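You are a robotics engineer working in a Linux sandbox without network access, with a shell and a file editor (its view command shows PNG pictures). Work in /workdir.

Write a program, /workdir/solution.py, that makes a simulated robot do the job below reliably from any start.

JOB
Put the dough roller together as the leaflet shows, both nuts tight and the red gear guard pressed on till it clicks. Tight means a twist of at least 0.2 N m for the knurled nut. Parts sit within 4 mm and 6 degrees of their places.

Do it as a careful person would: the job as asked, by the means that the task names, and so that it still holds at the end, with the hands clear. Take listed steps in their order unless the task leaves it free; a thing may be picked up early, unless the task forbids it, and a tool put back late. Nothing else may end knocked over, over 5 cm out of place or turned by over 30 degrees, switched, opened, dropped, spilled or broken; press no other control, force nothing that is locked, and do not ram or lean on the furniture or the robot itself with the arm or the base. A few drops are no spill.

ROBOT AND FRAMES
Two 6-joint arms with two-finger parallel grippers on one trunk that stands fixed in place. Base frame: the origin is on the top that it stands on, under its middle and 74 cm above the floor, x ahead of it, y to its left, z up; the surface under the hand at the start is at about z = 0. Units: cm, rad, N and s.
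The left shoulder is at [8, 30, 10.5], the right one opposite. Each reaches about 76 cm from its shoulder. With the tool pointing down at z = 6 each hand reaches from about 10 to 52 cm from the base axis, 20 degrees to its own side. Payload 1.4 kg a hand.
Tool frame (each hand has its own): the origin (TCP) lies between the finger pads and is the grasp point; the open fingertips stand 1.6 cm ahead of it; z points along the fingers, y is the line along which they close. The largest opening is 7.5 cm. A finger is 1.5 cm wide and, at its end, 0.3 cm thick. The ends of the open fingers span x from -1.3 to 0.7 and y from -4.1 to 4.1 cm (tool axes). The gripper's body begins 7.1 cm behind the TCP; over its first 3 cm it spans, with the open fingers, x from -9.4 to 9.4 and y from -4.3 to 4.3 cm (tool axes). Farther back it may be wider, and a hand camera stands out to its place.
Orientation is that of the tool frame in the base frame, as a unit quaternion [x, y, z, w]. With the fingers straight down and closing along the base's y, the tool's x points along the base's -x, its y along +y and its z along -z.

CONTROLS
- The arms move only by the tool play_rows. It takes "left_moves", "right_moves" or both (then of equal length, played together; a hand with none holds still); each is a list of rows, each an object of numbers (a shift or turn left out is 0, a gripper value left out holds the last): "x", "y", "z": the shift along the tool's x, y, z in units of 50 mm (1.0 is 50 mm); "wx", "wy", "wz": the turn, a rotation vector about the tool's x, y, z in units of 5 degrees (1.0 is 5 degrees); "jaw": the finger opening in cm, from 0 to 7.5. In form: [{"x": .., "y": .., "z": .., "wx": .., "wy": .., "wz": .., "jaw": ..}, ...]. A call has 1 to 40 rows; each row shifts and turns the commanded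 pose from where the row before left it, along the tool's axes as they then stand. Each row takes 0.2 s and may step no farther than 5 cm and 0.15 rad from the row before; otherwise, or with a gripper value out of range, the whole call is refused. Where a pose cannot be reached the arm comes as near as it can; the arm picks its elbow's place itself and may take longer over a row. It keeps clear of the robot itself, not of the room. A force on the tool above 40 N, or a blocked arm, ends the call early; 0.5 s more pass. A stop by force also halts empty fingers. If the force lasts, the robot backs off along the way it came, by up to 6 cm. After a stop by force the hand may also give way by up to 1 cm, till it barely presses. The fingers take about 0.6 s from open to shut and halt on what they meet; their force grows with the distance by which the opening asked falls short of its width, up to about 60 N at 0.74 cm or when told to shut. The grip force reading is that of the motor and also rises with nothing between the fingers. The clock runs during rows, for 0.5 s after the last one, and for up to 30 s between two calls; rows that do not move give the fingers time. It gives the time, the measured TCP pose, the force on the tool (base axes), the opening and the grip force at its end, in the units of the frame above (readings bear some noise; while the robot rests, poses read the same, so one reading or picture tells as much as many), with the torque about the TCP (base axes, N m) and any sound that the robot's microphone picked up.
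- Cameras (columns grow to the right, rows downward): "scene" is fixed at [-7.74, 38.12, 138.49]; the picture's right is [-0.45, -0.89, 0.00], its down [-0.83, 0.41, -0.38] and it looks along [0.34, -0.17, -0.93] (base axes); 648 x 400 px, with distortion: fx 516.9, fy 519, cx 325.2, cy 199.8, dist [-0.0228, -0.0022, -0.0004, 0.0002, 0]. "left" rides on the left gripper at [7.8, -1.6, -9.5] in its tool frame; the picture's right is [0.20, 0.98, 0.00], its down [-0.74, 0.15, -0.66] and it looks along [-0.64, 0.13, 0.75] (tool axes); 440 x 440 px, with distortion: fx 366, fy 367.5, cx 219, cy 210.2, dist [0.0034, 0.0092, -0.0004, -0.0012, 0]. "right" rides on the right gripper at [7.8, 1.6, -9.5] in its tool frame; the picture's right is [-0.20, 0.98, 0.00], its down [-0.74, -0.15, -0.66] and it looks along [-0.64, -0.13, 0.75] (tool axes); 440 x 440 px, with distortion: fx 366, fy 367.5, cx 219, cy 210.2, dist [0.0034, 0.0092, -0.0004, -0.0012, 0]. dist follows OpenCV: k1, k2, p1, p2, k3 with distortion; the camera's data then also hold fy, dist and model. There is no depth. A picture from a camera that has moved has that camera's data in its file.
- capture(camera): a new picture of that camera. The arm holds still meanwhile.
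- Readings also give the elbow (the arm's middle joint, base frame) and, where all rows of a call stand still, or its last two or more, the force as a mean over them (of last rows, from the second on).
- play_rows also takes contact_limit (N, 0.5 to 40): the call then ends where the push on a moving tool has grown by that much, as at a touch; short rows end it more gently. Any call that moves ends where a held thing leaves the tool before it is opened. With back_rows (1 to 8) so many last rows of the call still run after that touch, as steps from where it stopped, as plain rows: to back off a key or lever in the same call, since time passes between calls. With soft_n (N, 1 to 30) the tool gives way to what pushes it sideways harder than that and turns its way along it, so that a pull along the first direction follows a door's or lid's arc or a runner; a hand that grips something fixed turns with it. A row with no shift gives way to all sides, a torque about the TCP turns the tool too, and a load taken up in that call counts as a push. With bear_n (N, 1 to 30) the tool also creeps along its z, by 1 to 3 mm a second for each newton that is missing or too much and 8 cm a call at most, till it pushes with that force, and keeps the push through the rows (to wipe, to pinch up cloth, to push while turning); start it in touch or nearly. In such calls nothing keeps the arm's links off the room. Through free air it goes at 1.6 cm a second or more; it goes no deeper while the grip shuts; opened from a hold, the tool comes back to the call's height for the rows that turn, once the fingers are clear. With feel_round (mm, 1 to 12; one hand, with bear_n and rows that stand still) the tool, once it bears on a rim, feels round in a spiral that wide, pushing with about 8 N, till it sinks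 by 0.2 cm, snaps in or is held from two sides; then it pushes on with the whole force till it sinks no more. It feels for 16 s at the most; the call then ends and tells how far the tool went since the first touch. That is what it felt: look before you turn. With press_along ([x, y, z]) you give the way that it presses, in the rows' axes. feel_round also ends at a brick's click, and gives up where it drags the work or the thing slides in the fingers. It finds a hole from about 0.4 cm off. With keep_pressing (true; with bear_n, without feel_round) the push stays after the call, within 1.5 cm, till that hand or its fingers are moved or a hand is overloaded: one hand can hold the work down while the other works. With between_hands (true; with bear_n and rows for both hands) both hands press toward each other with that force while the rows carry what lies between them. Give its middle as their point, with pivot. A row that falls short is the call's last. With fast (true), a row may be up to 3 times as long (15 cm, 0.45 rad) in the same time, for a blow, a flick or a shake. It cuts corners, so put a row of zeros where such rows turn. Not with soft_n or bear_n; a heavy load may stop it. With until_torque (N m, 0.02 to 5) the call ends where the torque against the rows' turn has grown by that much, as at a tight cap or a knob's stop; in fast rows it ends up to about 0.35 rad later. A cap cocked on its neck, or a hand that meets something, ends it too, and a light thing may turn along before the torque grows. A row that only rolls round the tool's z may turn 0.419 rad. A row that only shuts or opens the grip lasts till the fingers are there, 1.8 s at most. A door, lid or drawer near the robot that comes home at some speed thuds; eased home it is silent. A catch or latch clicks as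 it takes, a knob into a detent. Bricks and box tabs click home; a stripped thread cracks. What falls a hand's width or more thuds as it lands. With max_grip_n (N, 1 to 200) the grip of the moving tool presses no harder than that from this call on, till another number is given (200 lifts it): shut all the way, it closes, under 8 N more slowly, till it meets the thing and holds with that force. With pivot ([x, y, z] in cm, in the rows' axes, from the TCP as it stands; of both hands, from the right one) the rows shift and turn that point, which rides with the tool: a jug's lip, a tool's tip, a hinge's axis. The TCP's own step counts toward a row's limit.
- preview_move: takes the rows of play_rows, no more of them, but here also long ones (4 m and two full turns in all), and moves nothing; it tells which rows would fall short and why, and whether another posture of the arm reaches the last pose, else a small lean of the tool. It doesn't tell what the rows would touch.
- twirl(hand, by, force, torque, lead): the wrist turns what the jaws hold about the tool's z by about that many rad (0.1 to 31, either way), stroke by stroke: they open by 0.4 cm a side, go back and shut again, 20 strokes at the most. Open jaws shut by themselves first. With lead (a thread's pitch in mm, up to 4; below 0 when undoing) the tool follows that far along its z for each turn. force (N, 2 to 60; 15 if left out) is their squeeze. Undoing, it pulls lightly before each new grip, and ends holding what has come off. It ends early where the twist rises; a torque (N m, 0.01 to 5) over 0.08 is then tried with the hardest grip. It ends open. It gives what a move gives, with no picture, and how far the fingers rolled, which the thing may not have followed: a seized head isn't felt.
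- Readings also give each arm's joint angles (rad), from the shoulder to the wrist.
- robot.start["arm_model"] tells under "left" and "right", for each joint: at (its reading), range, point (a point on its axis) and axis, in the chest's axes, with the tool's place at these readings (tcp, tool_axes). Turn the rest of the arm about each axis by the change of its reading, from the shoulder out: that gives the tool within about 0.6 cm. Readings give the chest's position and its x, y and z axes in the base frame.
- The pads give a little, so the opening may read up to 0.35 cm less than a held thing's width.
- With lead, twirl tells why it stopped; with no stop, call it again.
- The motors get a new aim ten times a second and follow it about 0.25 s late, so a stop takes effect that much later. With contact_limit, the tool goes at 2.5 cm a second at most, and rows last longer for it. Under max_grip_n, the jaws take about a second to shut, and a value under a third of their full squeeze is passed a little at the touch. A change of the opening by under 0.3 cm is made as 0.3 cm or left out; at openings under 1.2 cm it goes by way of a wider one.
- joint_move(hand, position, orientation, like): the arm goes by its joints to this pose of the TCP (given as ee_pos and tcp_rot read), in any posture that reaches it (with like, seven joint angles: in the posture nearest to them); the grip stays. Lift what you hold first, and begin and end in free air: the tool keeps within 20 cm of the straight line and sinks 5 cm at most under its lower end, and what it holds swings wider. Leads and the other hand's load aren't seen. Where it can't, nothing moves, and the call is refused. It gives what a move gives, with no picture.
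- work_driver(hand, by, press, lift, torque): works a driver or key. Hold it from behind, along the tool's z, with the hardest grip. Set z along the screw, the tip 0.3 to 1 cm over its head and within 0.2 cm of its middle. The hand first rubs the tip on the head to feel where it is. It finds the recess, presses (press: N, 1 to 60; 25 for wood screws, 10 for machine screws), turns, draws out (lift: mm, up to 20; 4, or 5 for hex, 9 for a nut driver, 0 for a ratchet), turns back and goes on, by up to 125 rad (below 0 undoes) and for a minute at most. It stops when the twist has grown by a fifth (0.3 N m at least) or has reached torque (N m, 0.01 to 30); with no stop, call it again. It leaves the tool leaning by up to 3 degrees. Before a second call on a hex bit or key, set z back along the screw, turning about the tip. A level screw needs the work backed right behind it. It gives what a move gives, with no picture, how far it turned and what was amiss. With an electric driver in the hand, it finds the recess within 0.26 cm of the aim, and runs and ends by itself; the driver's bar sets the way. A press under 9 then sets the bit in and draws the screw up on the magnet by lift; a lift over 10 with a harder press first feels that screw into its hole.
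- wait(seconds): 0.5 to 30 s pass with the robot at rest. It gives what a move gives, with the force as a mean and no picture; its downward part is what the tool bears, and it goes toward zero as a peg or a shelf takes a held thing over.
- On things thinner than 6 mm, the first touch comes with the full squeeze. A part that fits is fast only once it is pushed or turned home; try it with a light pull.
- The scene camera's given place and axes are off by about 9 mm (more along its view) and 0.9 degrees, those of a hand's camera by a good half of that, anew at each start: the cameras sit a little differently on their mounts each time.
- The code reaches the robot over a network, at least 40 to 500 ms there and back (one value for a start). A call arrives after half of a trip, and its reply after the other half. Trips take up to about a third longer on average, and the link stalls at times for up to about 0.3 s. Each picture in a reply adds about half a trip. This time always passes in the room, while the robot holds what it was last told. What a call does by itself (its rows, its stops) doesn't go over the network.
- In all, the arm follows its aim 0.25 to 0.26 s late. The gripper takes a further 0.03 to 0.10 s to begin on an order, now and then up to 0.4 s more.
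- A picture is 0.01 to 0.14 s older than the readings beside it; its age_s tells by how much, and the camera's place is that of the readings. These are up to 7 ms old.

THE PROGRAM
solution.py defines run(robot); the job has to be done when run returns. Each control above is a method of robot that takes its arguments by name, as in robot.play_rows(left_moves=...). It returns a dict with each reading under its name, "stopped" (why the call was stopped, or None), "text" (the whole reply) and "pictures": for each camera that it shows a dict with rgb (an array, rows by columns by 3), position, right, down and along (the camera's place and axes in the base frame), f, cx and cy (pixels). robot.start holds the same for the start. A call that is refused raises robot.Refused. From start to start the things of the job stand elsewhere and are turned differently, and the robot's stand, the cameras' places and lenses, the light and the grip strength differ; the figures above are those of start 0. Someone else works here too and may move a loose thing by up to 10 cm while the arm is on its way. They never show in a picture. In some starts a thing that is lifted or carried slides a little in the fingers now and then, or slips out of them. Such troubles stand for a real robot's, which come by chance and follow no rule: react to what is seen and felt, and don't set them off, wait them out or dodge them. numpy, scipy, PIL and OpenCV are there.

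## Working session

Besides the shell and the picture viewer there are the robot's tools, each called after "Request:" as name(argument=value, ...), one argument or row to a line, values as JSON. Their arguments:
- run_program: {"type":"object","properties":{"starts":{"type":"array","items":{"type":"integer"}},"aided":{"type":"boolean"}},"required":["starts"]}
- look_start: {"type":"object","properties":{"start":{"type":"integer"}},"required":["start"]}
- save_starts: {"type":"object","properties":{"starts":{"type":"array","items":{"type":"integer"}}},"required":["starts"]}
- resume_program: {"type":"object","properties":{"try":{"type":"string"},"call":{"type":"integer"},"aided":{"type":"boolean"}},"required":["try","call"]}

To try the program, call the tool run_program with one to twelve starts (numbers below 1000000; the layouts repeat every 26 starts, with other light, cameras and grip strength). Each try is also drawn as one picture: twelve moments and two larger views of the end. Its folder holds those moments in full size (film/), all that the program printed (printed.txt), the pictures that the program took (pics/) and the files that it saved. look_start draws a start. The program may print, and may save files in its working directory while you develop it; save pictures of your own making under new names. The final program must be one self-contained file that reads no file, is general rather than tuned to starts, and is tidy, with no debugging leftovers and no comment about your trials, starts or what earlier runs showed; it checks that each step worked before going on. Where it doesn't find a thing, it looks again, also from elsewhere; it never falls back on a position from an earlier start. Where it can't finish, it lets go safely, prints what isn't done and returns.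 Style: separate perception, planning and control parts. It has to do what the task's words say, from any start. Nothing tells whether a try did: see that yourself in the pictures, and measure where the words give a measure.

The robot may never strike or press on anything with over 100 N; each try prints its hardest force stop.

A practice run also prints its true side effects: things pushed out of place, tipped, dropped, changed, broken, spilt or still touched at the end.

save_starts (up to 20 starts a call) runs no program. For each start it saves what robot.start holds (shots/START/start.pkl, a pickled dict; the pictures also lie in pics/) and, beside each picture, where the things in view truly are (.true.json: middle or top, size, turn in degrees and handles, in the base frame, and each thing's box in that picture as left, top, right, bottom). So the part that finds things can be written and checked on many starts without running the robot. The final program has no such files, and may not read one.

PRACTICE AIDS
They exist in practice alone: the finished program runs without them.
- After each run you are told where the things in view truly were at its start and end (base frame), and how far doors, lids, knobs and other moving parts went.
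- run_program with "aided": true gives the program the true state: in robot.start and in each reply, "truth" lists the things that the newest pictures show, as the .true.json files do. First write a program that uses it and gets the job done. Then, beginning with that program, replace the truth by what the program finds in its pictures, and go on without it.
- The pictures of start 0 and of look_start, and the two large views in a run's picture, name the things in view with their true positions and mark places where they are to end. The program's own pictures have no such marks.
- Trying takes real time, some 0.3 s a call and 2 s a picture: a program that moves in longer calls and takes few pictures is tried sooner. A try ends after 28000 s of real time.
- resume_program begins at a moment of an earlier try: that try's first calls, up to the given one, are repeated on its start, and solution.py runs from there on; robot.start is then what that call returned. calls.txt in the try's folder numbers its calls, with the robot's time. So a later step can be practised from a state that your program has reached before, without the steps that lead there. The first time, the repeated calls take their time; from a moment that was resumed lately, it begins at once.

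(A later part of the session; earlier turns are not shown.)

Request:
run_program(
  starts=[7,8,10,11,12,14,19,20],
)

```text
start 7: the program ran to its end; ended at 1572 s after 744 calls; force stops 0; side effects: none; picture: runs/028_start7/film.png
truly, at the start (base frame, cm): roller frame middle [30.7, -16.4, 6.9], turned 10.0 degrees; short bearing middle [51.3, -32.2, 1.2], turned -81.0 degrees; tall bearing middle [14.3, -52.1, 2.1], turned 9.0 degrees; bearing cap middle [14.6, -44.1, 0.6], turned 115.0 degrees; short bearing middle [35.7, -31.7, 1.2], turned -69.0 degrees; tall bearing middle [27.5, -35.2, 2.1], turned -62.0 degrees; bearing cap middle [36.6, -55.6, 0.6], turned 11.0 degrees; plain roll middle [36.3, 11.5, 4.6], turned -69.0 degrees; handwheel roll middle [43.8, 16.9, 4.6], turned -68.0 degrees; feed plate middle [49.9, -51.1, 0.9], turned -15.0 degrees; feed plate middle [26.7, -56.8, 0.9], turned -79.0 degrees; knurled nut middle [26.5, 0.4, 0.9], turned -164.0 degrees; knurled nut middle [25.8, 16.7, 0.9], turned -105.0 degrees; gear guard middle [7.9, -9.4, 6.0], turned -33.0 degrees; roll rest middle [40.2, 14.1, 2.4], turned -69.0 degrees; plate rest middle [44.6, -40.0, 0.6], turned -90.0 degrees
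truly, at the end (base frame, cm): roller frame middle [30.7, -16.4, 6.9], turned 10.0 degrees; tall bearing middle [36.5, -15.4, 9.0], turned 10.0 degrees; bearing cap middle [22.6, -17.9, 11.8], turned -170.0 degrees; tall bearing middle [22.4, -17.9, 9.0], turned 10.0 degrees; bearing cap middle [36.5, -15.4, 11.8], turned -170.0 degrees; plain roll middle [30.4, -16.5, 6.1], turned 9.0 degrees; handwheel roll middle [28.1, -16.9, 10.3], turned 9.0 degrees; feed plate middle [28.3, -10.2, 8.3], turned 11.0 degrees; feed plate middle [30.6, -23.2, 8.3], turned -170.0 degrees; knurled nut middle [36.9, -17.8, 13.2], turned -125.0 degrees; knurled nut middle [22.9, -20.4, 13.2], turned -167.0 degrees; gear guard middle [39.4, -14.8, 7.4], turned 10.0 degrees; plate rest middle [44.6, -40.0, 0.6], turned -90.0 degrees

start 8: the program ran to its end; ended at 1500 s after 650 calls; force stops 1, the hardest at 40 N; side effects: none; picture: runs/028_start8/film.png
truly, at the start (base frame, cm): roller frame middle [19.7, 5.0, 6.9], turned 5.0 degrees; short bearing middle [60.9, -7.4, 1.2], turned -40.0 degrees; tall bearing middle [31.2, -16.5, 2.1], turned 163.0 degrees; bearing cap middle [30.3, -23.7, 0.6], turned -85.0 degrees; short bearing middle [17.1, -13.0, 1.2], turned 172.0 degrees; tall bearing middle [41.2, -32.1, 2.1], turned 16.0 degrees; bearing cap middle [50.4, 3.6, 0.6], turned -152.0 degrees; plain roll middle [36.4, 32.4, 4.6], turned -56.0 degrees; handwheel roll middle [42.6, 39.3, 4.6], turned -56.0 degrees; feed plate middle [53.9, 5.9, 1.5], turned -73.0 degrees; feed plate middle [44.2, -17.1, 2.1], turned -50.0 degrees; knurled nut middle [40.1, 7.1, 0.9], turned 150.0 degrees; knurled nut middle [38.9, 15.3, 0.9], turned -45.0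 degrees; gear guard middle [22.7, 29.1, 6.0], turned 148.0 degrees; roll rest middle [39.6, 35.8, 2.4], turned -56.0 degrees; plate rest middle [45.9, -20.6, 0.6], turned -90.0 degrees
truly, at the end (base frame, cm): roller frame middle [19.7, 5.0, 6.9], turned 5.0 degrees; short bearing middle [25.6, 5.5, 5.7], turned 5.0 degrees; tall bearing middle [25.6, 5.5, 9.0], turned -175.0 degrees; bearing cap middle [11.4, 4.3, 11.8], turned 5.0 degrees; tall bearing middle [11.3, 4.2, 9.0], turned -175.0 degrees; bearing cap middle [25.6, 5.5, 11.8], turned -175.0 degrees; plain roll middle [19.6, 5.0, 6.1], turned 5.0 degrees; handwheel roll middle [17.2, 4.7, 10.3], turned 5.0 degrees; feed plate middle [19.0, -1.7, 8.3], turned 5.0 degrees; feed plate middle [17.8, 11.4, 8.3], turned 5.0 degrees; knurled nut middle [25.7, 3.0, 13.2], turned 102.0 degrees; knurled nut middle [11.6, 1.8, 13.2], turned 167.0 degrees; gear guard middle [28.6, 5.8, 7.4], turned 5.0 degrees; roll rest middle [39.6, 35.8, 2.4], turned -56.0 degrees

start 10: the program ran to its end; ended at 1646 s after 658 calls; force stops 0; side effects: none; picture: runs/028_start10/film.png
truly, at the start (base frame, cm): roller frame middle [35.2, 12.1, 6.9], turned -79.0 degrees; short bearing middle [30.5, -14.7, 1.2], turned 50.0 degrees; tall bearing middle [7.3, -12.6, 2.1], turned 24.0 degrees; bearing cap middle [44.9, -24.7, 0.6], turned -23.0 degrees; short bearing middle [17.3, -30.4, 1.2], turned 17.0 degrees; tall bearing middle [20.0, -16.6, 2.1], turned 85.0 degrees; bearing cap middle [58.6, 14.3, 0.6], turned 69.0 degrees; plain roll middle [42.8, 42.6, 4.6], turned -76.0 degrees; handwheel roll middle [51.0, 46.9, 4.6], turned -76.0 degrees; feed plate middle [39.9, -27.9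, 0.9], turned 78.0 degrees; feed plate middle [57.5, -6.9, 0.9], turned -72.0 degrees; knurled nut middle [49.4, 15.1, 0.9], turned -157.0 degrees; knurled nut middle [20.6, 8.3, 0.9], turned -138.0 degrees; gear guard middle [12.0, 48.2, 6.0], turned -71.0 degrees; plate rest middle [41.8, -14.9, 0.6], turned -91.0 degrees; roll rest middle [47.0, 44.7, 2.4], turned -76.0 degrees
truly, at the end (base frame, cm): roller frame middle [35.2, 12.1, 6.9], turned -79.0 degrees; bearing cap middle [36.3, 6.4, 11.8], turned -78.0 degrees; tall bearing middle [33.6, 20.4, 9.0], turned 101.0 degrees; bearing cap middle [33.6, 20.3, 11.8], turned 101.0 degrees; plain roll middle [35.3, 12.4, 6.1], turned -79.0 degrees; handwheel roll middle [34.8, 14.7, 10.3], turned -79.0 degrees; feed plate middle [41.5, 14.6, 8.3], turned -79.0 degrees; feed plate middle [28.6, 12.1, 8.3], turned -79.0 degrees; knurled nut middle [33.9, 5.9, 13.2], turned 168.0 degrees; knurled nut middle [31.1, 19.8, 13.2], turned -160.0 degrees; gear guard middle [36.9, 3.4, 7.4], turned -79.0 degrees; roll rest middle [46.3, 44.4, 2.4], turned -76.0 degrees

start 11: the program ran to its end; ended at 1444 s after 589 calls; force stops 0; side effects: none; picture: runs/028_start11/film.png
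truly, at the start (base frame, cm): roller frame middle [24.9, 35.7, 6.9], turned 175.0 degrees; short bearing middle [57.2, 2.1, 1.2], turned 140.0 degrees; tall bearing middle [11.1, -2.1, 2.1], turned -35.0 degrees; bearing cap middle [22.5, 18.4, 0.6], turned -90.0 degrees; short bearing middle [24.5, 12.9, 1.2], turned 169.0 degrees; tall bearing middle [41.6, 38.0, 2.1], turned -87.0 degrees; bearing cap middle [33.3, -4.2, 0.6], turned 154.0 degrees; plain roll middle [46.0, 54.5, 4.6], turned -99.0 degrees; handwheel roll middle [55.2, 55.2, 4.6], turned -99.0 degrees; feed plate middle [34.7, 12.5, 2.0], turned 59.0 degrees; feed plate middle [58.1, 19.7, 0.9], turned 66.0 degrees; knurled nut middle [20.0, 50.0, 0.9], turned -127.0 degrees; knurled nut middle [30.5, 62.6, 0.9], turned 98.0 degrees; gear guard middle [25.1, 72.8, 6.0], turned 20.0 degrees; plate rest middle [42.4, 8.5, 0.6], turned -89.0 degrees; rolling pin middle [66.6, -23.0, 2.8], turned 0.0 degrees
truly, at the end (base frame, cm): roller frame middle [24.9, 35.7, 6.9], turned 175.0 degrees; short bearing middle [19.1, 36.1, 5.7], turned -5.0 degrees; tall bearing middle [33.3, 35.0, 9.0], turned -5.0 degrees; bearing cap middle [33.2, 35.0, 11.8], turned 175.0 degrees; short bearing middle [33.2, 34.9, 5.7], turned 174.0 degrees; tall bearing middle [19.0, 36.2, 9.0], turned -5.0 degrees; bearing cap middle [19.2, 36.1, 11.8], turned -5.0 degrees; plain roll middle [25.1, 35.6, 6.1], turned 175.0 degrees; handwheel roll middle [27.5, 35.4, 10.3], turned 175.0 degrees; feed plate middle [26.7, 42.2, 8.3], turned 175.0 degrees; feed plate middle [25.5, 29.0, 8.3], turned 175.0 degrees; knurled nut middle [33.5, 37.4, 13.2], turned 155.0 degrees; knurled nut middle [19.3, 38.7, 13.2], turned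 45.0 degrees; gear guard middle [16.1, 36.5, 7.4], turned 175.0 degrees; roll rest middle [49.9, 54.0, 2.4], turned -102.0 degrees

start 12: the program ran to its end; ended at 1389 s after 632 calls; force stops 0; side effects: none; picture: runs/028_start12/film.png
truly, at the start (base frame, cm): roller frame middle [35.2, 13.6, 6.9], turned -164.0 degrees; short bearing middle [28.3, -29.1, 1.2], turned 113.0 degrees; tall bearing middle [12.5, -9.5, 2.1], turned 83.0 degrees; bearing cap middle [33.5, -4.8, 0.6], turned 10.0 degrees; short bearing middle [13.6, -2.5, 1.2], turned 124.0 degrees; tall bearing middle [59.1, 4.5, 2.1], turned 44.0 degrees; bearing cap middle [13.2, 8.9, 0.6], turned 36.0 degrees; plain roll middle [35.0, 41.7, 4.6], turned -74.0 degrees; handwheel roll middle [43.0, 46.3, 4.6], turned -74.0 degrees; feed plate middle [48.7, -24.4, 1.7], turned -116.0 degrees; feed plate middle [57.5, 19.4, 0.9], turned 74.0 degrees; knurled nut middle [27.9, 57.1, 0.9], turned -11.0 degrees; knurled nut middle [60.4, 36.0, 0.9], turned 119.0 degrees; gear guard middle [15.2, 46.6, 6.0], turned -112.0 degrees; roll rest middle [39.1, 44.0, 2.4], turned -74.0 degrees; plate rest middle [46.2, -14.4, 0.6], turned -116.0 degrees
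truly, at the end (base frame, cm): roller frame middle [35.3, 13.5, 6.9], turned -164.0 degrees; bearing cap middle [43.3, 15.9, 11.8], turned 17.0 degrees; tall bearing middle [43.4, 15.9, 9.0], turned 16.0 degrees; bearing cap middle [29.7, 12.0, 11.8], turned 16.0 degrees; plain roll middle [35.6, 13.7, 6.1], turned -164.0 degrees; handwheel roll middle [37.7, 14.2, 10.3], turned -164.0 degrees; feed plate middle [34.6, 20.3, 8.3], turned -164.0 degrees; feed plate middle [38.4, 7.6, 8.3], turned -164.0 degrees; knurled nut middle [28.9, 14.3, 13.2], turned -85.0 degrees; knurled nut middle [42.6, 18.3, 13.2], turned 111.0 degrees; gear guard middle [26.7, 11.1, 7.4], turned -164.0 degrees; roll rest middle [39.1, 44.0, 2.4], turned -74.0 degrees

start 14: the program ran to its end; ended at 1546 s after 656 calls; force stops 0; side effects: none; picture: runs/028_start14/film.png
truly, at the start (base frame, cm): roller frame middle [25.4, -3.8, 6.9], turned 118.0 degrees; short bearing middle [13.6, -42.6, 1.2], turned 131.0 degrees; tall bearing middle [29.7, -31.6, 2.1], turned 108.0 degrees; bearing cap middle [49.5, -9.2, 0.6], turned 125.0 degrees; short bearing middle [44.3, -20.3, 1.2], turned 109.0 degrees; bearing cap middle [28.1, -22.4, 0.6], turned 110.0 degrees; plain roll middle [34.2, 23.5, 4.6], turned -99.0 degrees; handwheel roll middle [43.4, 24.4, 4.6], turned -99.0 degrees; feed plate middle [43.2, -44.0, 1.6], turned -58.0 degrees; feed plate middle [53.4, -27.9, 2.1], turned 0.0 degrees; knurled nut middle [47.3, 4.0, 0.9], turned 61.0 degrees; knurled nut middle [42.5, -1.7, 0.9], turned 34.0 degrees; gear guard middle [60.1, 6.9, 6.0], turned 110.0 degrees; roll rest middle [38.9, 23.9, 2.4], turned -99.0 degrees; plate rest middle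 [46.5, -33.2, 0.6], turned -81.0 degrees; leaflet middle [76.0, -6.9, 13.3], turned -93.0 degrees
truly, at the end (base frame, cm): roller frame middle [25.4, -3.8, 6.9], turned 118.0 degrees; short bearing middle [22.5, 1.3, 5.7], turned 119.0 degrees; tall bearing middle [22.5, 1.3, 9.0], turned 119.0 degrees; bearing cap middle [22.6, 1.3, 11.8], turned 118.0 degrees; bearing cap middle [29.4, -11.1, 11.8], turned 119.0 degrees; plain roll middle [25.3, -3.9, 6.1], turned 119.0 degrees; handwheel roll middle [26.5, -5.8, 10.3], turned 118.0 degrees; feed plate middle [31.8, -1.8, 8.3], turned 119.0 degrees; feed plate middle [20.2, -8.2, 8.3], turned -61.0 degrees; knurled nut middle [24.8, 2.5, 13.2], turned -14.0 degrees; knurled nut middle [31.5, -10.0, 13.2], turned 30.0 degrees; gear guard middle [21.1, 4.0, 7.4], turned 118.0 degrees; plate rest middle [46.5, -33.2, 0.6], turned -81.0 degrees

start 19: the program ran to its end; ended at 1460 s after 661 calls; force stops 0; side effects: none; picture: runs/028_start19/film.png
truly, at the start (base frame, cm): roller frame middle [44.7, 25.0, 6.9], turned 85.0 degrees; short bearing middle [44.3, -3.9, 1.2], turned 175.0 degrees; tall bearing middle [29.8, 18.1, 2.1], turned 149.0 degrees; bearing cap middle [29.5, 5.1, 0.6], turned 175.0 degrees; short bearing middle [30.3, -8.8, 1.2], turned -135.0 degrees; tall bearing middle [20.9, 21.7, 2.1], turned 31.0 degrees; bearing cap middle [20.7, -6.3, 0.6], turned 87.0 degrees; plain roll middle [67.9, 14.8, 4.6], turned -162.0 degrees; handwheel roll middle [72.8, 6.9, 4.6], turned -162.0 degrees; feed plate middle [6.0, 13.4, 1.8], turned 8.0 degrees; feed plate middle [19.6, -3.4, 1.9], turned 64.0 degrees; knurled nut middle [60.7, -17.9, 0.9], turned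 91.0 degrees; knurled nut middle [74.5, 25.0, 0.9], turned 69.0 degrees; gear guard middle [45.2, 7.9, 6.0], turned 32.0 degrees; leaflet middle [40.0, -33.8, 13.3], turned -176.0 degrees; roll rest middle [70.3, 10.7, 2.4], turned -162.0 degrees
truly, at the end (base frame, cm): roller frame middle [44.7, 25.0, 6.9], turned 85.0 degrees; bearing cap middle [45.2, 30.9, 11.8], turned -95.0 degrees; tall bearing middle [44.1, 16.7, 9.0], turned 85.0 degrees; bearing cap middle [43.9, 16.6, 11.8], turned 85.0 degrees; handwheel roll middle [44.5, 22.5, 10.3], turned 86.0 degrees; feed plate middle [51.3, 23.3, 8.3], turned 85.0 degrees; feed plate middle [38.1, 24.4, 8.3], turned -95.0 degrees; knurled nut middle [46.5, 16.5, 13.2], turned 121.0 degrees; knurled nut middle [47.7, 30.6, 13.2], turned 52.0 degrees; gear guard middle [45.5, 33.9, 7.4], turned 85.0 degrees; leaflet middle [40.0, -33.8, 13.3], turned -176.0 degrees

start 20: the program ran to its end; ended at 1570 s after 651 calls; force stops 0; side effects: none; picture: runs/028_start20/film.png
truly, at the start (base frame, cm): roller frame middle [20.4, -12.0, 6.9], turned 10.0 degrees; short bearing middle [11.3, -36.9, 1.2], turned -111.0 degrees; tall bearing middle [13.2, -61.4, 2.1], turned 38.0 degrees; bearing cap middle [31.5, -59.6, 0.6], turned -33.0 degrees; short bearing middle [30.7, -29.9, 1.2], turned -55.0 degrees; tall bearing middle [26.9, -42.6, 2.1], turned -58.0 degrees; bearing cap middle [51.7, -53.7, 0.6], turned 92.0 degrees; plain roll middle [36.3, 15.9, 4.6], turned -94.0 degrees; handwheel roll middle [45.4, 17.4, 4.6], turned -94.0 degrees; feed plate middle [51.2, -30.5, 1.5], turned 88.0 degrees; feed plate middle [53.4, -45.5, 1.6], turned -9.0 degrees; knurled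 nut middle [49.8, -17.7, 0.9], turned 72.0 degrees; gear guard middle [18.6, 3.4, 6.0], turned -72.0 degrees; roll rest middle [41.0, 16.6, 2.4], turned -94.0 degrees; plate rest middle [41.4, -40.7, 0.6], turned -90.0 degrees
truly, at the end (base frame, cm): roller frame middle [20.4, -12.0, 6.9], turned 10.0 degrees; tall bearing middle [26.2, -11.1, 9.0], turned -170.0 degrees; bearing cap middle [12.2, -13.4, 11.8], turned 10.0 degrees; tall bearing middle [12.1, -13.5, 9.0], turned 10.0 degrees; bearing cap middle [26.1, -11.0, 11.8], turned -170.0 degrees; plain roll middle [20.3, -12.1, 6.1], turned 10.0 degrees; handwheel roll middle [17.9, -12.5, 10.3], turned 10.0 degrees; feed plate middle [20.2, -18.7, 8.3], turned -170.0 degrees; feed plate middle [18.1, -5.8, 8.3], turned -170.0 degrees; knurled nut middle [26.6, -13.5, 13.2], turned 73.0 degrees; knurled nut middle [12.6, -15.9, 13.2], turned 14.0 degrees; gear guard middle [29.2, -10.5, 7.4], turned 10.0 degrees; plate rest middle [41.3, -40.7, 0.6], turned -90.0 degrees
```

```bash
cd /workdir; cp -r src old/src_028; cat dev/lg.sh; for s in 7 8 10 11 12 14 19 20; do echo "#### $s"; grep -E "Setback|DROP|Not done|assembled|^END|BUG|hunt" runs/028_start$s/log.txt | cut -c1-260; cat runs/028_start$s/printed.txt | head; done
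```

```text
#!/bin/sh
# lg.sh run_dir [width]: setbacks with the carry before them
grep -a "^==\|Setback\|DROP\|END\|Not done\|assembled\|Traceback\|Error\|  #[0-9]* - " /workdir/runs/$1/log.txt | sed 's/ grip .*//; s/ {.*//; s/  */ /g' | awk '/^==/{h=$0;next}{if(h){print h;h=""};print}' | cut -c1-${2:-130}
#### 7
Setback: the guard does not go in
Setback: the guard does not click
The dough roller is assembled.
END calls 744 pics 260 t 1571.9 cpu 171 {'add': 8, 'take_stock': 14, 'parking': 1, 'find_path': 21, '__init__': 4, 'about_to_be_shut_in': 3, 'best_hop': 3, 'viewpoint': 1, 'look': 7, 'solve': 9, 'frame_in': 22, 'recognise': 21, 'thing_in': 6, 'held_in': 37, 'l
#### 8
Setback: the right arm was stopped: stopped in row 4 (right hand): the force on the tool passed its limit at 40 N (the readings are from after the stop); the commanded pose is now the measured one
Setback: the fingers do not get round the cap
Setback: the fingers do not get round the cap
Setback: the fingers do not get round the plate
Setback: the plate does not go in
The dough roller is assembled.
END calls 650 pics 215 t 1500.3 cpu 173 {'add': 9, 'take_stock': 10, 'parking': 2, 'find_path': 29, '__init__': 7, 'about_to_be_shut_in': 4, 'best_hop': 14, 'viewpoint': 1, 'look': 6, 'solve': 6, 'frame_in': 17, 'recognise': 22, 'thing_in': 7, 'held_in': 22, '
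#### 10
Setback: the fingers do not get round the short bearing
Setback: the fingers do not get round the short bearing
Setback: the fingers do not get round the short bearing
Setback: the plate is not where the hand expects it
Setback: the plate does not go in
The dough roller is assembled.
END calls 658 pics 220 t 1645.6 cpu 163 {'add': 9, 'take_stock': 10, 'parking': 2, 'find_path': 25, '__init__': 8, 'about_to_be_shut_in': 6, 'best_hop': 16, 'viewpoint': 1, 'look': 6, 'solve': 9, 'frame_in': 19, 'recognise': 11, 'thing_in': 7, 'held_in': 25, '
#### 11
Setback: the fingers do not get round the cap
Setback: the fingers do not get round the cap
Setback: the fingers do not get round the cap
The dough roller is assembled.
END calls 589 pics 189 t 1444.2 cpu 156 {'add': 9, 'take_stock': 10, 'parking': 2, 'find_path': 39, '__init__': 5, 'about_to_be_shut_in': 5, 'best_hop': 7, 'viewpoint': 1, 'look': 6, 'solve': 8, 'frame_in': 17, 'recognise': 13, 'thing_in': 7, 'held_in': 18, 'l
#### 12
Setback: the short bearing is not where it was
Setback: the plate does not go in
The dough roller is assembled.
END calls 632 pics 212 t 1388.5 cpu 187 {'add': 8, 'take_stock': 10, 'parking': 1, 'find_path': 55, '__init__': 6, 'about_to_be_shut_in': 5, 'best_hop': 13, 'viewpoint': 1, 'look': 6, 'solve': 6, 'frame_in': 19, 'recognise': 14, 'thing_in': 6, 'held_in': 25, '
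#### 14
Setback: the plate does not go in
The dough roller is assembled.
END calls 656 pics 225 t 1546.0 cpu 166 {'add': 8, 'take_stock': 9, 'parking': 1, 'find_path': 30, '__init__': 6, 'about_to_be_shut_in': 5, 'best_hop': 11, 'viewpoint': 1, 'look': 6, 'solve': 8, 'frame_in': 21, 'recognise': 15, 'thing_in': 6, 'held_in': 26, 'l
#### 19
Setback: the fingers do not get round the nut
Setback: the fingers do not get round the nut
Setback: the fingers do not get round the guard
The dough roller is assembled.
END calls 661 pics 211 t 1460.3 cpu 167 {'add': 9, 'take_stock': 10, 'parking': 2, 'find_path': 18, '__init__': 6, 'about_to_be_shut_in': 9, 'best_hop': 25, 'viewpoint': 1, 'look': 6, 'solve': 7, 'frame_in': 17, 'recognise': 18, 'thing_in': 7, 'held_in': 20, '
#### 20
Setback: the short bearing is not where it was
== #50 hunt short bearing
Setback: the short bearing is not where the hand expects it
Setback: the short bearing is not where the hand expects it
Setback: the tall bearing is not where it was
Setback: the guard does not click
Setback: the guard is not where the hand expects it
The dough roller is assembled.
END calls 651 pics 215 t 1569.8 cpu 198 {'add': 10, 'take_stock': 12, 'parking': 2, 'find_path': 48, '__init__': 4, 'about_to_be_shut_in': 2, 'best_hop': 21, 'viewpoint': 3, 'look': 6, 'solve': 8, 'frame_in': 18, 'recognise': 22, 'thing_in': 7, 'held_in': 20, 
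```

View /workdir/runs/028_start8/film.png

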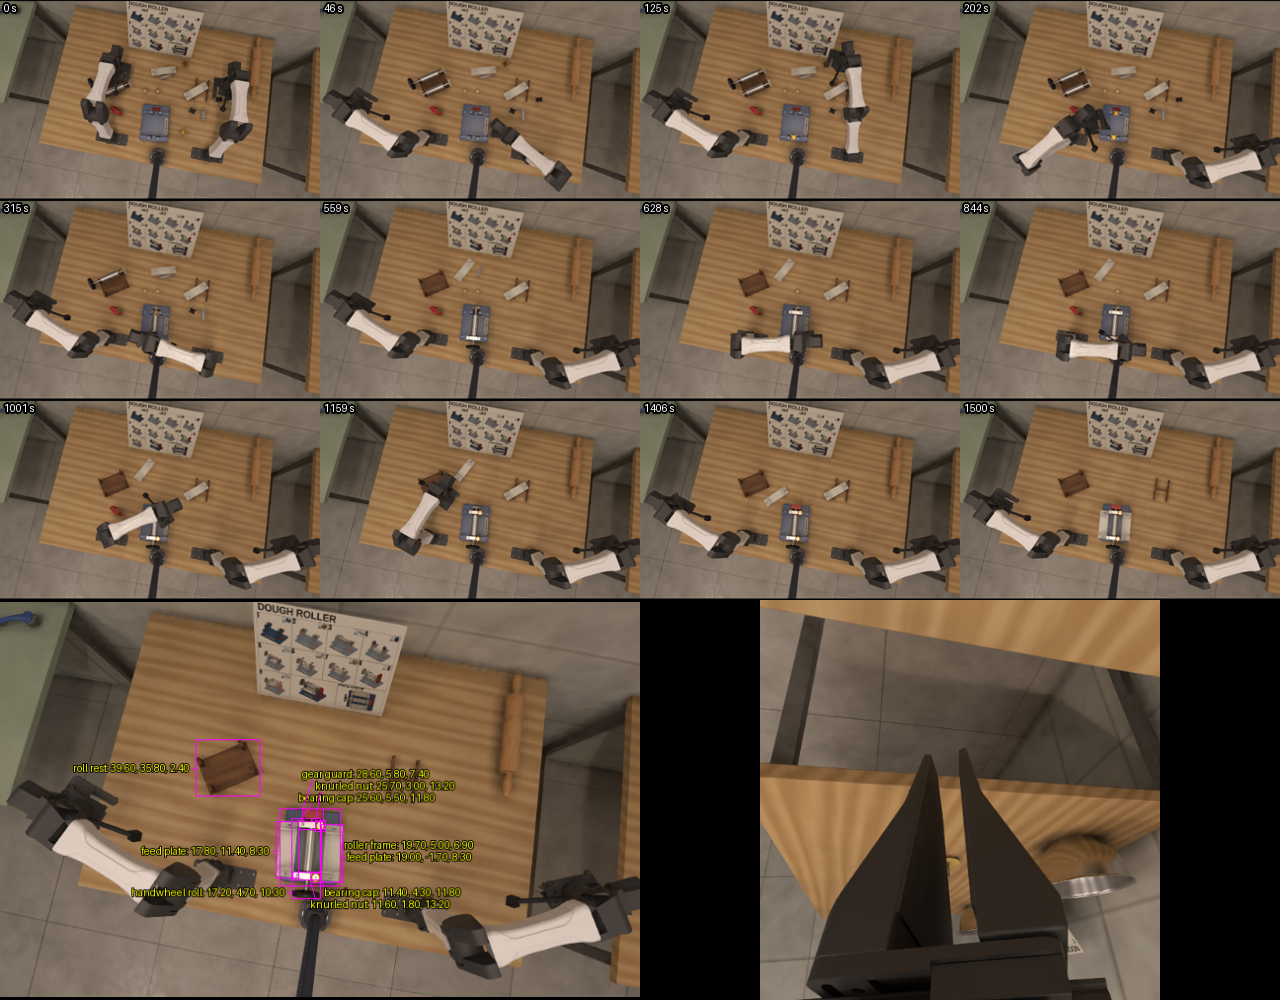

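```bash
cd /workdir; cat dev/sec.sh; for s in 8 10 11 19; do echo "#### $s"; grep -a -B7 -E "Setback: the (fingers do not|right arm)" runs/028_start$s/log.txt | grep -v "free_hands\|SAVED\| frame [lr] " | sed 's/  */ /g' | cut -c1-210; done
```

```text
#!/bin/sh
# sec.sh run call [lines]: the log of the carry that begins at that call
awk -v p="^== #$2 " '$0~p{f=1;print;next} f&&/^==/{exit} f' /workdir/runs/$1/log.txt | grep -av "max_grip_n': 200\|SAVED\|free_hands" | sed "s/  */ /g; s/\[ /[/g; s/ \]/]/g; s/ frame 0\.\([0-9]*\)/ fr\1/; s/{'contact_limit': \([0-9]*\)}/lim\1/; s/STOP:row \([0-9]*\) ([a-z ]*):/r\1/" | awk '/ held True/{k=$0; sub(/.*\[/,"",k); if(k==last)next; last=k} {print}' | cut -c1-170 | head -${3:-70}
#### 8
 #37 thing short bearing True 0.60/224 [10.9 4.7 4.6 5.5 1.3]
 off_seat [ 0.06 0.2 -0.07 1.02 0.37 0.53]
 #41 recognise short bearing True 0.62/497 [ 61. -8. -0.3 139.5 0.6] 
== #41 t95 carry short bearing right cost 6.6 final from [ 61. -8. -0.3 139.5 0.6] to [ 25.1 5.6 4.5 -175.2 0. ] grip [ 0. 1.9 2.6 110.4 110.4 -29.6] 2.4
 #43 r {} STOP:row 4 (right hand): the force on the tool passed its limit at 40 N (the readings are from after the stop) [58.6, -8.76, 4.18] F [5.8, 2.3, 0.2] M [-0.02, 0.05, -0.02] o 4.21 
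Setback: the right arm was stopped: stopped in row 4 (right hand): the force on the tool passed its limit at 40 N (the readings are from after the stop); the commanded pose is now the measured one
--
 #234 recognise cap True 0.70/350 [50.9 3.3 -0.6 26.5 12.3] 
== #234 t510 carry cap left cost 3.2 final from [ 50.9 3.3 -0.6 -153.5 12.3] to [ 25.4 5.3 11.2 -175.8 0. ] grip [ 0. -2.7 1.9 -122. 122. 10.7] 1.8
 #236 thing cap True 0.64/350 [ 51. 3.2 -0.6 -153.6 14. ]
 #240 felt miss [ 0.13 -0.12 0.97] [ 0.2 -0.1 0.1]
 #241 felt miss [ 0.07 -0.18 0.93] [-0.2 -0.9 5.5]
 #242 felt miss [ 0.1 -0.1 0.84] [-2.7 0.6 7.7]
 #242 settle miss [ 0.1 -0.1 0.84] (12,) [-2.7 0.6 7.7]
Setback: the fingers do not get round the cap
--
 #252 felt miss [-0.57 -0.29 1.69] [-4.7 2.2 5.5]
 #253 l {'contact_limit': 12} STOP:row 4 (left hand): touch [51.97, 0.51, 2.24] F [0.3, -0.2, 1.1] M [0.05, 0.03, 0.04] o 2.64 
 #254 l {'contact_limit': 12} STOP:row 4 (left hand): touch [52.25, 0.36, 2.22] F [0.5, -0.7, 0.4] M [0.0, 0.01, 0.01] o 2.64 
 #255 l {'contact_limit': 12} STOP:row 4 (left hand): touch [52.01, 0.49, 2.22] F [0.4, -0.2, 1.0] M [0.02, 0.03, -0.02] o 2.64 
 #256 felt miss [-0.5 -0.39 1.67] [-1.3 -1.4 6.7]
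 #257 felt miss [-0.46 -0.32 1.62] [-7.4 -1.2 12.1]
 #257 settle miss [-0.46 -0.32 1.62] (12,) [-7.4 -1.2 12.1]
Setback: the fingers do not get round the cap
--
 #540 recognise plate True 0.59/695 [ 52.4 17.7 -1.3 153.5 13. ] 
== #540 t1236 carry plate left cost 2.7 final from [ 52.4 17.7 -1.3 -26.5 13. ] to [18.8 -1.8 7.4 4.5 0. ] grip [ -5.6 -0.1 2.3 127.3 127.3 0. ] 0.4
 #542 thing plate True 0.53/391 [ 51.9 17.6 -0.7 -26.8 9. ]
 #544 felt miss [-0.02 -0.08 0.73] [ 1.5 -0.3 3.2]
 #545 felt miss [-0.02 -0.12 0.68] [0.8 0. 7.7]
 #546 felt miss [ 0.01 -0.02 0.64] [ 0.5 -1.2 10.7]
 #546 settle miss [ 0.01 -0.02 0.64] (12,) [ 0.5 -1.2 10.7]
Setback: the fingers do not get round the plate
#### 10
 #53 r {} [18.33, -31.82, 5.45] F [-2.8, -1.6, -2.0] M [-0.01, -0.06, 0.05] o 4.2 {'right hand out of reach, approached as far as the arm can': "row 13 (row 13: the arm would meet the robot's body; short by 0.4
 #54 thing short bearing True 0.60/507 [ 16.5 -30.8 0. -162. 2.1]
 #55 r {} [17.53, -31.06, 4.91] F [0.5, -2.0, 0.9] M [0.04, -0.01, 0.03] o 4.2 {'right hand out of reach, approached as far as the arm can': "row 2 (row 2: the arm would meet the robot's body; short by 0.4 cm a
 #55 settle miss [ 0.5 -0.19 0.17] () [ 0.5 -2. 0.9]
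 #56 r {'contact_limit': 12} [17.26, -30.94, 4.42] F [0.2, -0.3, 0.9] M [0.0, 0.01, 0.02] o 4.2 {'right hand out of reach, approached as far as the arm can': "row 2 (row 2: the arm would meet the robot's body; 
 #57 r {'contact_limit': 12} [17.25, -30.94, 4.42] F [0.1, 0.2, 0.5] M [0.03, 0.04, 0.0] o 4.2 {'right hand out of reach, approached as far as the arm can': "row 1 (row 1: the arm would meet the robot's body; s
 #57 settle miss [ 0.29 -0.04 2.58] (12,) [0.1 0.2 0.5]
Setback: the fingers do not get round the short bearing
--
 #63 recognise short bearing True 0.56/473 [ 18. -31.6 0.3 -162.7 2.7] 
== #63 t169 carry short bearing right cost 6.9 stop from [ 18. -31.6 0.3 17.3 2.7] to [ 28. -6. -0. 116.1 0. ] grip [ 0. -0.1 1.9 127.3 127.3 0. ] 2.4
 #67 thing short bearing True 0.61/505 [ 16.6 -30.8 0. 18.1 2.2]
 #69 r {'contact_limit': 12} [17.28, -30.91, 4.07] F [0.3, -0.5, 1.1] M [0.03, 0.02, -0.03] o 4.2 {'right hand out of reach, approached as far as the arm can': "row 2 (row 2: the arm would meet the robot's body
 #70 r {'contact_limit': 12} [17.27, -30.9, 4.07] F [-0.7, -0.2, -0.1] M [0.05, 0.01, -0.04] o 4.2 {'right hand out of reach, approached as far as the arm can': "row 1 (row 1: the arm would meet the robot's bod
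 #70 settle miss [ 0.27 -0. 2.24] (12,) [-0.7 -0.2 -0.1]
Setback: the fingers do not get round the short bearing
--
== #76 t205 carry short bearing right cost 6.7 final from [ 18.1 -31.5 0.3 -162.8 2.6] to [ 36.7 6.5 4.5 -78.3 0. ] grip [ 0. 0.8 2.7 -116.4 116.4 20.5] 2.4
 #80 thing short bearing True 0.68/453 [ 16.6 -30.8 0.2 -162. 2.3]
 #81 r {} [18.17, -31.49, 6.06] F [0.6, -0.7, 0.5] M [-0.02, 0.0, 0.02] o 4.2 {'right hand out of reach, approached as far as the arm can': "row 2 (row 2: the arm would meet the robot's body; short by 0.7 cm an
 #81 settle miss [ 0.85 -0.16 0.37] () [ 0.6 -0.7 0.5]
 #82 r {'contact_limit': 12} [18.17, -31.5, 6.06] F [-0.1, -0.9, 0.7] M [-0.01, -0.03, -0.01] o 4.2 {'right hand out of reach, approached as far as the arm can': "row 1 (row 1: the arm would meet the robot's bo
 #83 r {'contact_limit': 12} [18.16, -31.5, 6.06] F [0.9, -1.1, 0.8] M [0.02, 0.02, 0.01] o 4.2 {'right hand out of reach, approached as far as the arm can': "row 1 (row 1: the arm would meet the robot's body; 
 #83 settle miss [ 0.92 -0.14 3.27] (12,) [ 0.9 -1.1 0.8]
Setback: the fingers do not get round the short bearing
#### 11
== #186 t437 carry cap left cost 3.2 final from [22.5 18.5 -0.5 90. 15.3] to [33.3 34.9 11.2 -4.8 0. ] grip [ 0. -2.6 1.8 127.3 127.3 0. ] 1.8
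 #188 thing cap True 0.76/243 [22.8 18.7 -0.7 89.9 16.4]
 #190 l {'contact_limit': 12} STOP:row 6 (left hand): touch [25.14, 18.05, 2.2] F [0.8, -0.6, 2.4] M [-0.09, -0.02, 0.01] o 3.56 
 #191 felt miss [-0.01 -0.23 0.94] [ 1.1 -4. 10.6]
 #192 felt miss [-0.02 -0.24 0.9 ] [ 0.7 -3.5 17.1]
 #193 felt miss [-0.1 -0.13 0.79] [ 0. -4.6 22.7]
 #193 settle miss [-0.1 -0.13 0.79] (12,) [ 0. -4.6 22.7]
Setback: the fingers do not get round the cap
--
 #226 recognise cap True 0.74/350 [ 33.4 -4.9 -0.3 154.4 11.7] 
== #226 t524 carry cap left cost 4.0 final from [ 33.4 -4.9 -0.3 154.4 11.7] to [19.1 36.1 11.2 -4.7 0. ] grip [ 0. 2.3 1.9 -122. 122. 10.7] 1.8
 #228 thing cap True 0.77/264 [ 33.4 -5.2 -0.3 154.3 12.9]
 #230 felt miss [-0.17 -0.19 0.7 ] [-0.8 -0.1 3.2]
 #231 felt miss [-0.15 -0.18 0.67] [-2.2 1.7 5. ]
 #232 felt miss [-0.13 -0.16 0.65] [-1.6 -1. 8.8]
 #232 settle miss [-0.13 -0.16 0.65] (12,) [-1.6 -1. 8.8]
Setback: the fingers do not get round the cap
--
 #237 recognise cap True 0.71/350 [ 33.6 -5.7 -0.8 154.2 20. ] 
== #237 t551 carry cap left cost 4.5 final from [ 33.6 -5.7 -0.8 -25.8 20. ] to [ 19.1 36.1 11.2 175.3 0. ] grip [ 0. -2.3 1.9 122. 122. -10.7] 1.8
 #239 thing cap True 0.73/246 [ 33.6 -5.7 -0.6 -25.8 20.2]
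 #242 felt miss [-0.18 0.08 1.06] [-2.2 0.9 5.8]
 #243 felt miss [-0.19 0.09 0.98] [-3.3 4.4 8.5]
 #244 felt miss [-0.18 0.1 0.91] [-5.9 6.3 15. ]
 #244 settle miss [-0.18 0.1 0.91] (12,) [-5.9 6.3 15. ]
Setback: the fingers do not get round the cap
#### 19
 #267 recognise nut True 0.75/335 [ 60.9 -17.9 -0.1 -5.6 0.2] 
== #267 t557 carry nut right cost 9.4 stop from [ 60.9 -17.9 -0.1 -45.6 0.2] to [ 38. 0. 0. -24.3 0. ] grip [ -0.7 0. 2. 177.3 0. 31.3] 2.7
 #269 thing nut True 0.68/298 [ 59.6 -18.5 -1.5 -45.6 1. ]
 #272 felt miss [0.1 0.28 0.87] [-1.2 2.3 7.9]
 #273 felt miss [0.09 0.25 0.88] [-0.7 3.6 8.2]
 #274 felt miss [0.07 0.26 0.82] [-0.4 2.5 11.8]
 #274 settle miss [0.07 0.26 0.82] (12,) [-0.4 2.5 11.8]
Setback: the fingers do not get round the nut
--
 #279 recognise nut True 0.78/338 [ 60.5 -19.4 -0.1 9. 0.4] 
== #279 t583 carry nut right cost 9.2 stop from [ 60.5 -19.4 -0.1 -171. 0.4] to [ 38. 0. 0. -144.3 0. ] grip [ 0.4 0. 2.1 177.3 0. -31.3] 2.7
 #281 thing nut True 0.79/332 [ 59.9 -19.7 -1.1 -171. 2.1]
 #285 felt miss [0.38 0.02 0.93] [0. 0.4 0.9]
 #286 felt miss [0.33 0.1 0.51] [-0.9 0.1 2.9]
 #287 felt miss [0.41 0.15 0.65] [3.9 0.1 2.4]
 #287 settle miss [0.41 0.15 0.65] (12,) [3.9 0.1 2.4]
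Setback: the fingers do not get round the nut
--
 #547 recognise guard True 0.76/647 [45.2 7.4 0.1 36.9 0.9] 
== #547 t1213 carry guard left cost 8.3 stop from [45.2 7.4 0.1 36.9 0.9] to [ 30. 38. 0. -51.2 0. ] grip [ -0.5 0. 11.3 177.3 0. 31.3] 5.6
 #549 thing guard True 0.75/548 [45.2 7.8 0.4 37.7 0.6]
 #551 felt miss [ 0.15 -0.12 1.31] [ 0.6 -2.1 6. ]
 #552 felt miss [ 0.1 -0.13 1.16] [-2.1 -2.3 7.4]
 #553 felt miss [ 0.11 -0.15 1.11] [-1.5 -3.4 11.3]
 #553 settle miss [ 0.11 -0.15 1.11] (12,) [-1.5 -3.4 11.3]
Setback: the fingers do not get round the guard
```

```bash
cd /workdir; cat dev/mont.py; cat dev/st.py; python dev/mont.py /tmp/m.png 2 runs/028_start11/ov/186.jpg runs/028_start11/ov/188.jpg runs/028_start11/ov/237.jpg runs/028_start19/ov/269.jpg 2>&1 | tail -1; grep -ah "recognise\| thing " runs/028_start*/log.txt | grep -a True | awk '{print}' | sed 's/\[ */[ /; s/\]/ ]/' | grep -a "recognise cap" | cut -c1-100 | head -40
```

```text
import sys,glob
from PIL import Image
# mont.py out cols scale files...
out,cols,sc=sys.argv[1],int(sys.argv[2]),float(sys.argv[3]); fs=sys.argv[4:]
ims=[Image.open(f).convert('RGB') for f in fs]
ims=[(i.rotate(180) if i.size==(440,440) else i) for i in ims]
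ims=[i.resize((int(i.width*sc),int(i.height*sc)),Image.LANCZOS) for i in ims]
w=max(i.width for i in ims);h=max(i.height for i in ims)
W=Image.new('RGB',(w*cols,h*((len(ims)+cols-1)//cols)))
for k,i in enumerate(ims): W.paste(i,((k%cols)*w,(k//cols)*h))
W.save(out)
"""dev: load saved job states and pictures of a run (current src)"""
from lib import *
import re,copyreg
KINDS=[k for g in BY_SIZE for k in g]; FLAT=[s for g in STAGES for s in g]; STATIC=KINDS+FLAT+[g for k in KINDS for g in k.grips+k.turning]
class Loader(pickle.Unpickler):
    def persistent_load(s,i): return None if i=='spy' else STATIC[min(i,len(STATIC)-1)] if isinstance(i,int) else globals()[i[1:]]
    def find_class(s,m,n): return globals()[n] if n in globals() and m not in sys.modules else super().find_class(m,n)
def state(run,n=None):
    d=f'/workdir/runs/{run}/st/'; ns=sorted(int(f[:-4]) for f in os.listdir(d)); n=max(k for k in ns if n is None or k<=n)
    job=Loader(open(d+f'{n}.pkl','rb')).load(); o=job.sight.overview; o.tint=o.tint.astype(np.float32); return job
def picfile(run,n):
    caps=[int(l.split()[0]) for l in open(f'/workdir/runs/{run}/calls.txt') if 'capture' in l]
    fs=[f for f in sorted(glob.glob(f'/workdir/runs/{run}/pics/*.png'),key=lambda f:int(os.path.basename(f).split('_')[0])) if not os.path.basename(f).startswith('000')]
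    return fs[caps.index(n)]
def handpic(run,n,job,opening):
    f=picfile(run,n); p=loadpic(f); p.side=side=f[:-4].split('_')[-1]; S=job.sight
    p.read=p.pose@inv(S.given[side]); p.q=posture_for(side,p.read); p.pose=job.world.calibration.true_tool(side,p.q)@S.mounts[side]
    p.veil=p.silhouette(fingers(round(opening,1)).solids,inv(S.mounts[side]),3); p.veil[385:]=1
    return p
def nums(s): return np.array([float(x) for x in re.findall(r'-?\d+\.?\d*',s)])
def helds(run,name):
    """(call, hold pose, width) of the held pictures of a kind"""
    kind=None
    for l in open(f'/workdir/runs/{run}/log.txt'):
        if l.startswith('=='): kind=name in l and 'carry' in l; w=float(l.split()[-1]) if kind else 0
        elif kind and ' held True' in l:
            v=nums(l[l.index('['):]); yield int(l.split()[0][1:]),pose(v[:3],rot_of(np.radians(v[3:]))),w
def lies(T): return np.r_[T[:3,3],np.degrees([yaw_of(T),tilt_of(T)])].round(1)
ValueError: could not convert string to float: 'runs/028_start11/ov/186.jpg'
  #219 recognise cap True 0.72/350 [ 59.3 15.  -0.4 69.4 12.  ] 
  #244 recognise cap True 0.77/350 [ 44.5 -25.   -0.2 157.7   1.4 ] 
  #253 recognise cap True 0.76/350 [ 44.6 -25.   -0.1 157.3   2.8 ] 
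  #14 recognise cap True 0.69/285 [ 22.3 18.1 -0.1 89.9  0.4 ] 
  #186 recognise cap True 0.76/350 [ 22.5 18.5 -0.5 90.  15.3 ] 
  #198 recognise cap True 0.76/350 [ 22.3 18.1 -0.1 90.2  3.1 ] 
  #226 recognise cap True 0.74/350 [ 33.4  -4.9  -0.3 154.4  11.7 ] 
  #237 recognise cap True 0.71/350 [ 33.6  -5.7  -0.8 154.2  20.  ] 
  #249 recognise cap True 0.64/350 [ 34.9  -5.1  -0.7 151.   10.6 ] 
  #202 recognise cap True 0.78/350 [ 13.4  8.3  0.2 36.8  2.4 ] 
  #226 recognise cap True 0.80/262 [ 33.9 -5.   0.2 10.4  0.7 ] 
  #14 recognise cap True 0.75/262 [ 28.2 -22.4  -0.  110.7   0.2 ] 
  #204 recognise cap True 0.77/350 [ 30.3 -26.2  -0.2 -94.2   2.6 ] 
  #231 recognise cap True 0.76/350 [ 50.3  -9.6  -0.4 124.7   7.  ] 
  #198 recognise cap True 0.74/350 [ 29.7  4.7  0.1 -3.9  7.6 ] 
  #223 recognise cap True 0.77/144 [ 20.7 -6.7  0.3 87.   0.9 ] 
  #242 recognise cap True 0.76/350 [ 21.  -6.6  0.  87.2  7.9 ] 
  #232 recognise cap True 0.74/262 [ 31.2 -60.1  -0.1 147.4  10.1 ] 
  #256 recognise cap True 0.63/350 [ 51.3 -54.4   0.1  91.3   1.5 ] 
  #228 recognise cap True 0.79/262 [ 36.3 -56.5   0.1  11.    1.8 ] 
  #249 recognise cap True 0.73/262 [ 14.2 -44.7   0.1 114.6   0.7 ] 
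  #190 recognise cap True 0.74/262 [ 29.4 -24.3  -0.3  94.6   0.3 ] 
  #214 recognise cap True 0.64/349 [ 51.   3.4 -0.9 25.6 11.6 ] 
  #234 recognise cap True 0.70/350 [ 50.9  3.3 -0.6 26.5 12.3 ] 
  #247 recognise cap True 0.68/350 [ 51.7    3.4   -1.  -162.2   22.2 ] 
  #262 recognise cap True 0.77/350 [ 52.3  8.5 -0.2 75.8  2.5 ] 
```

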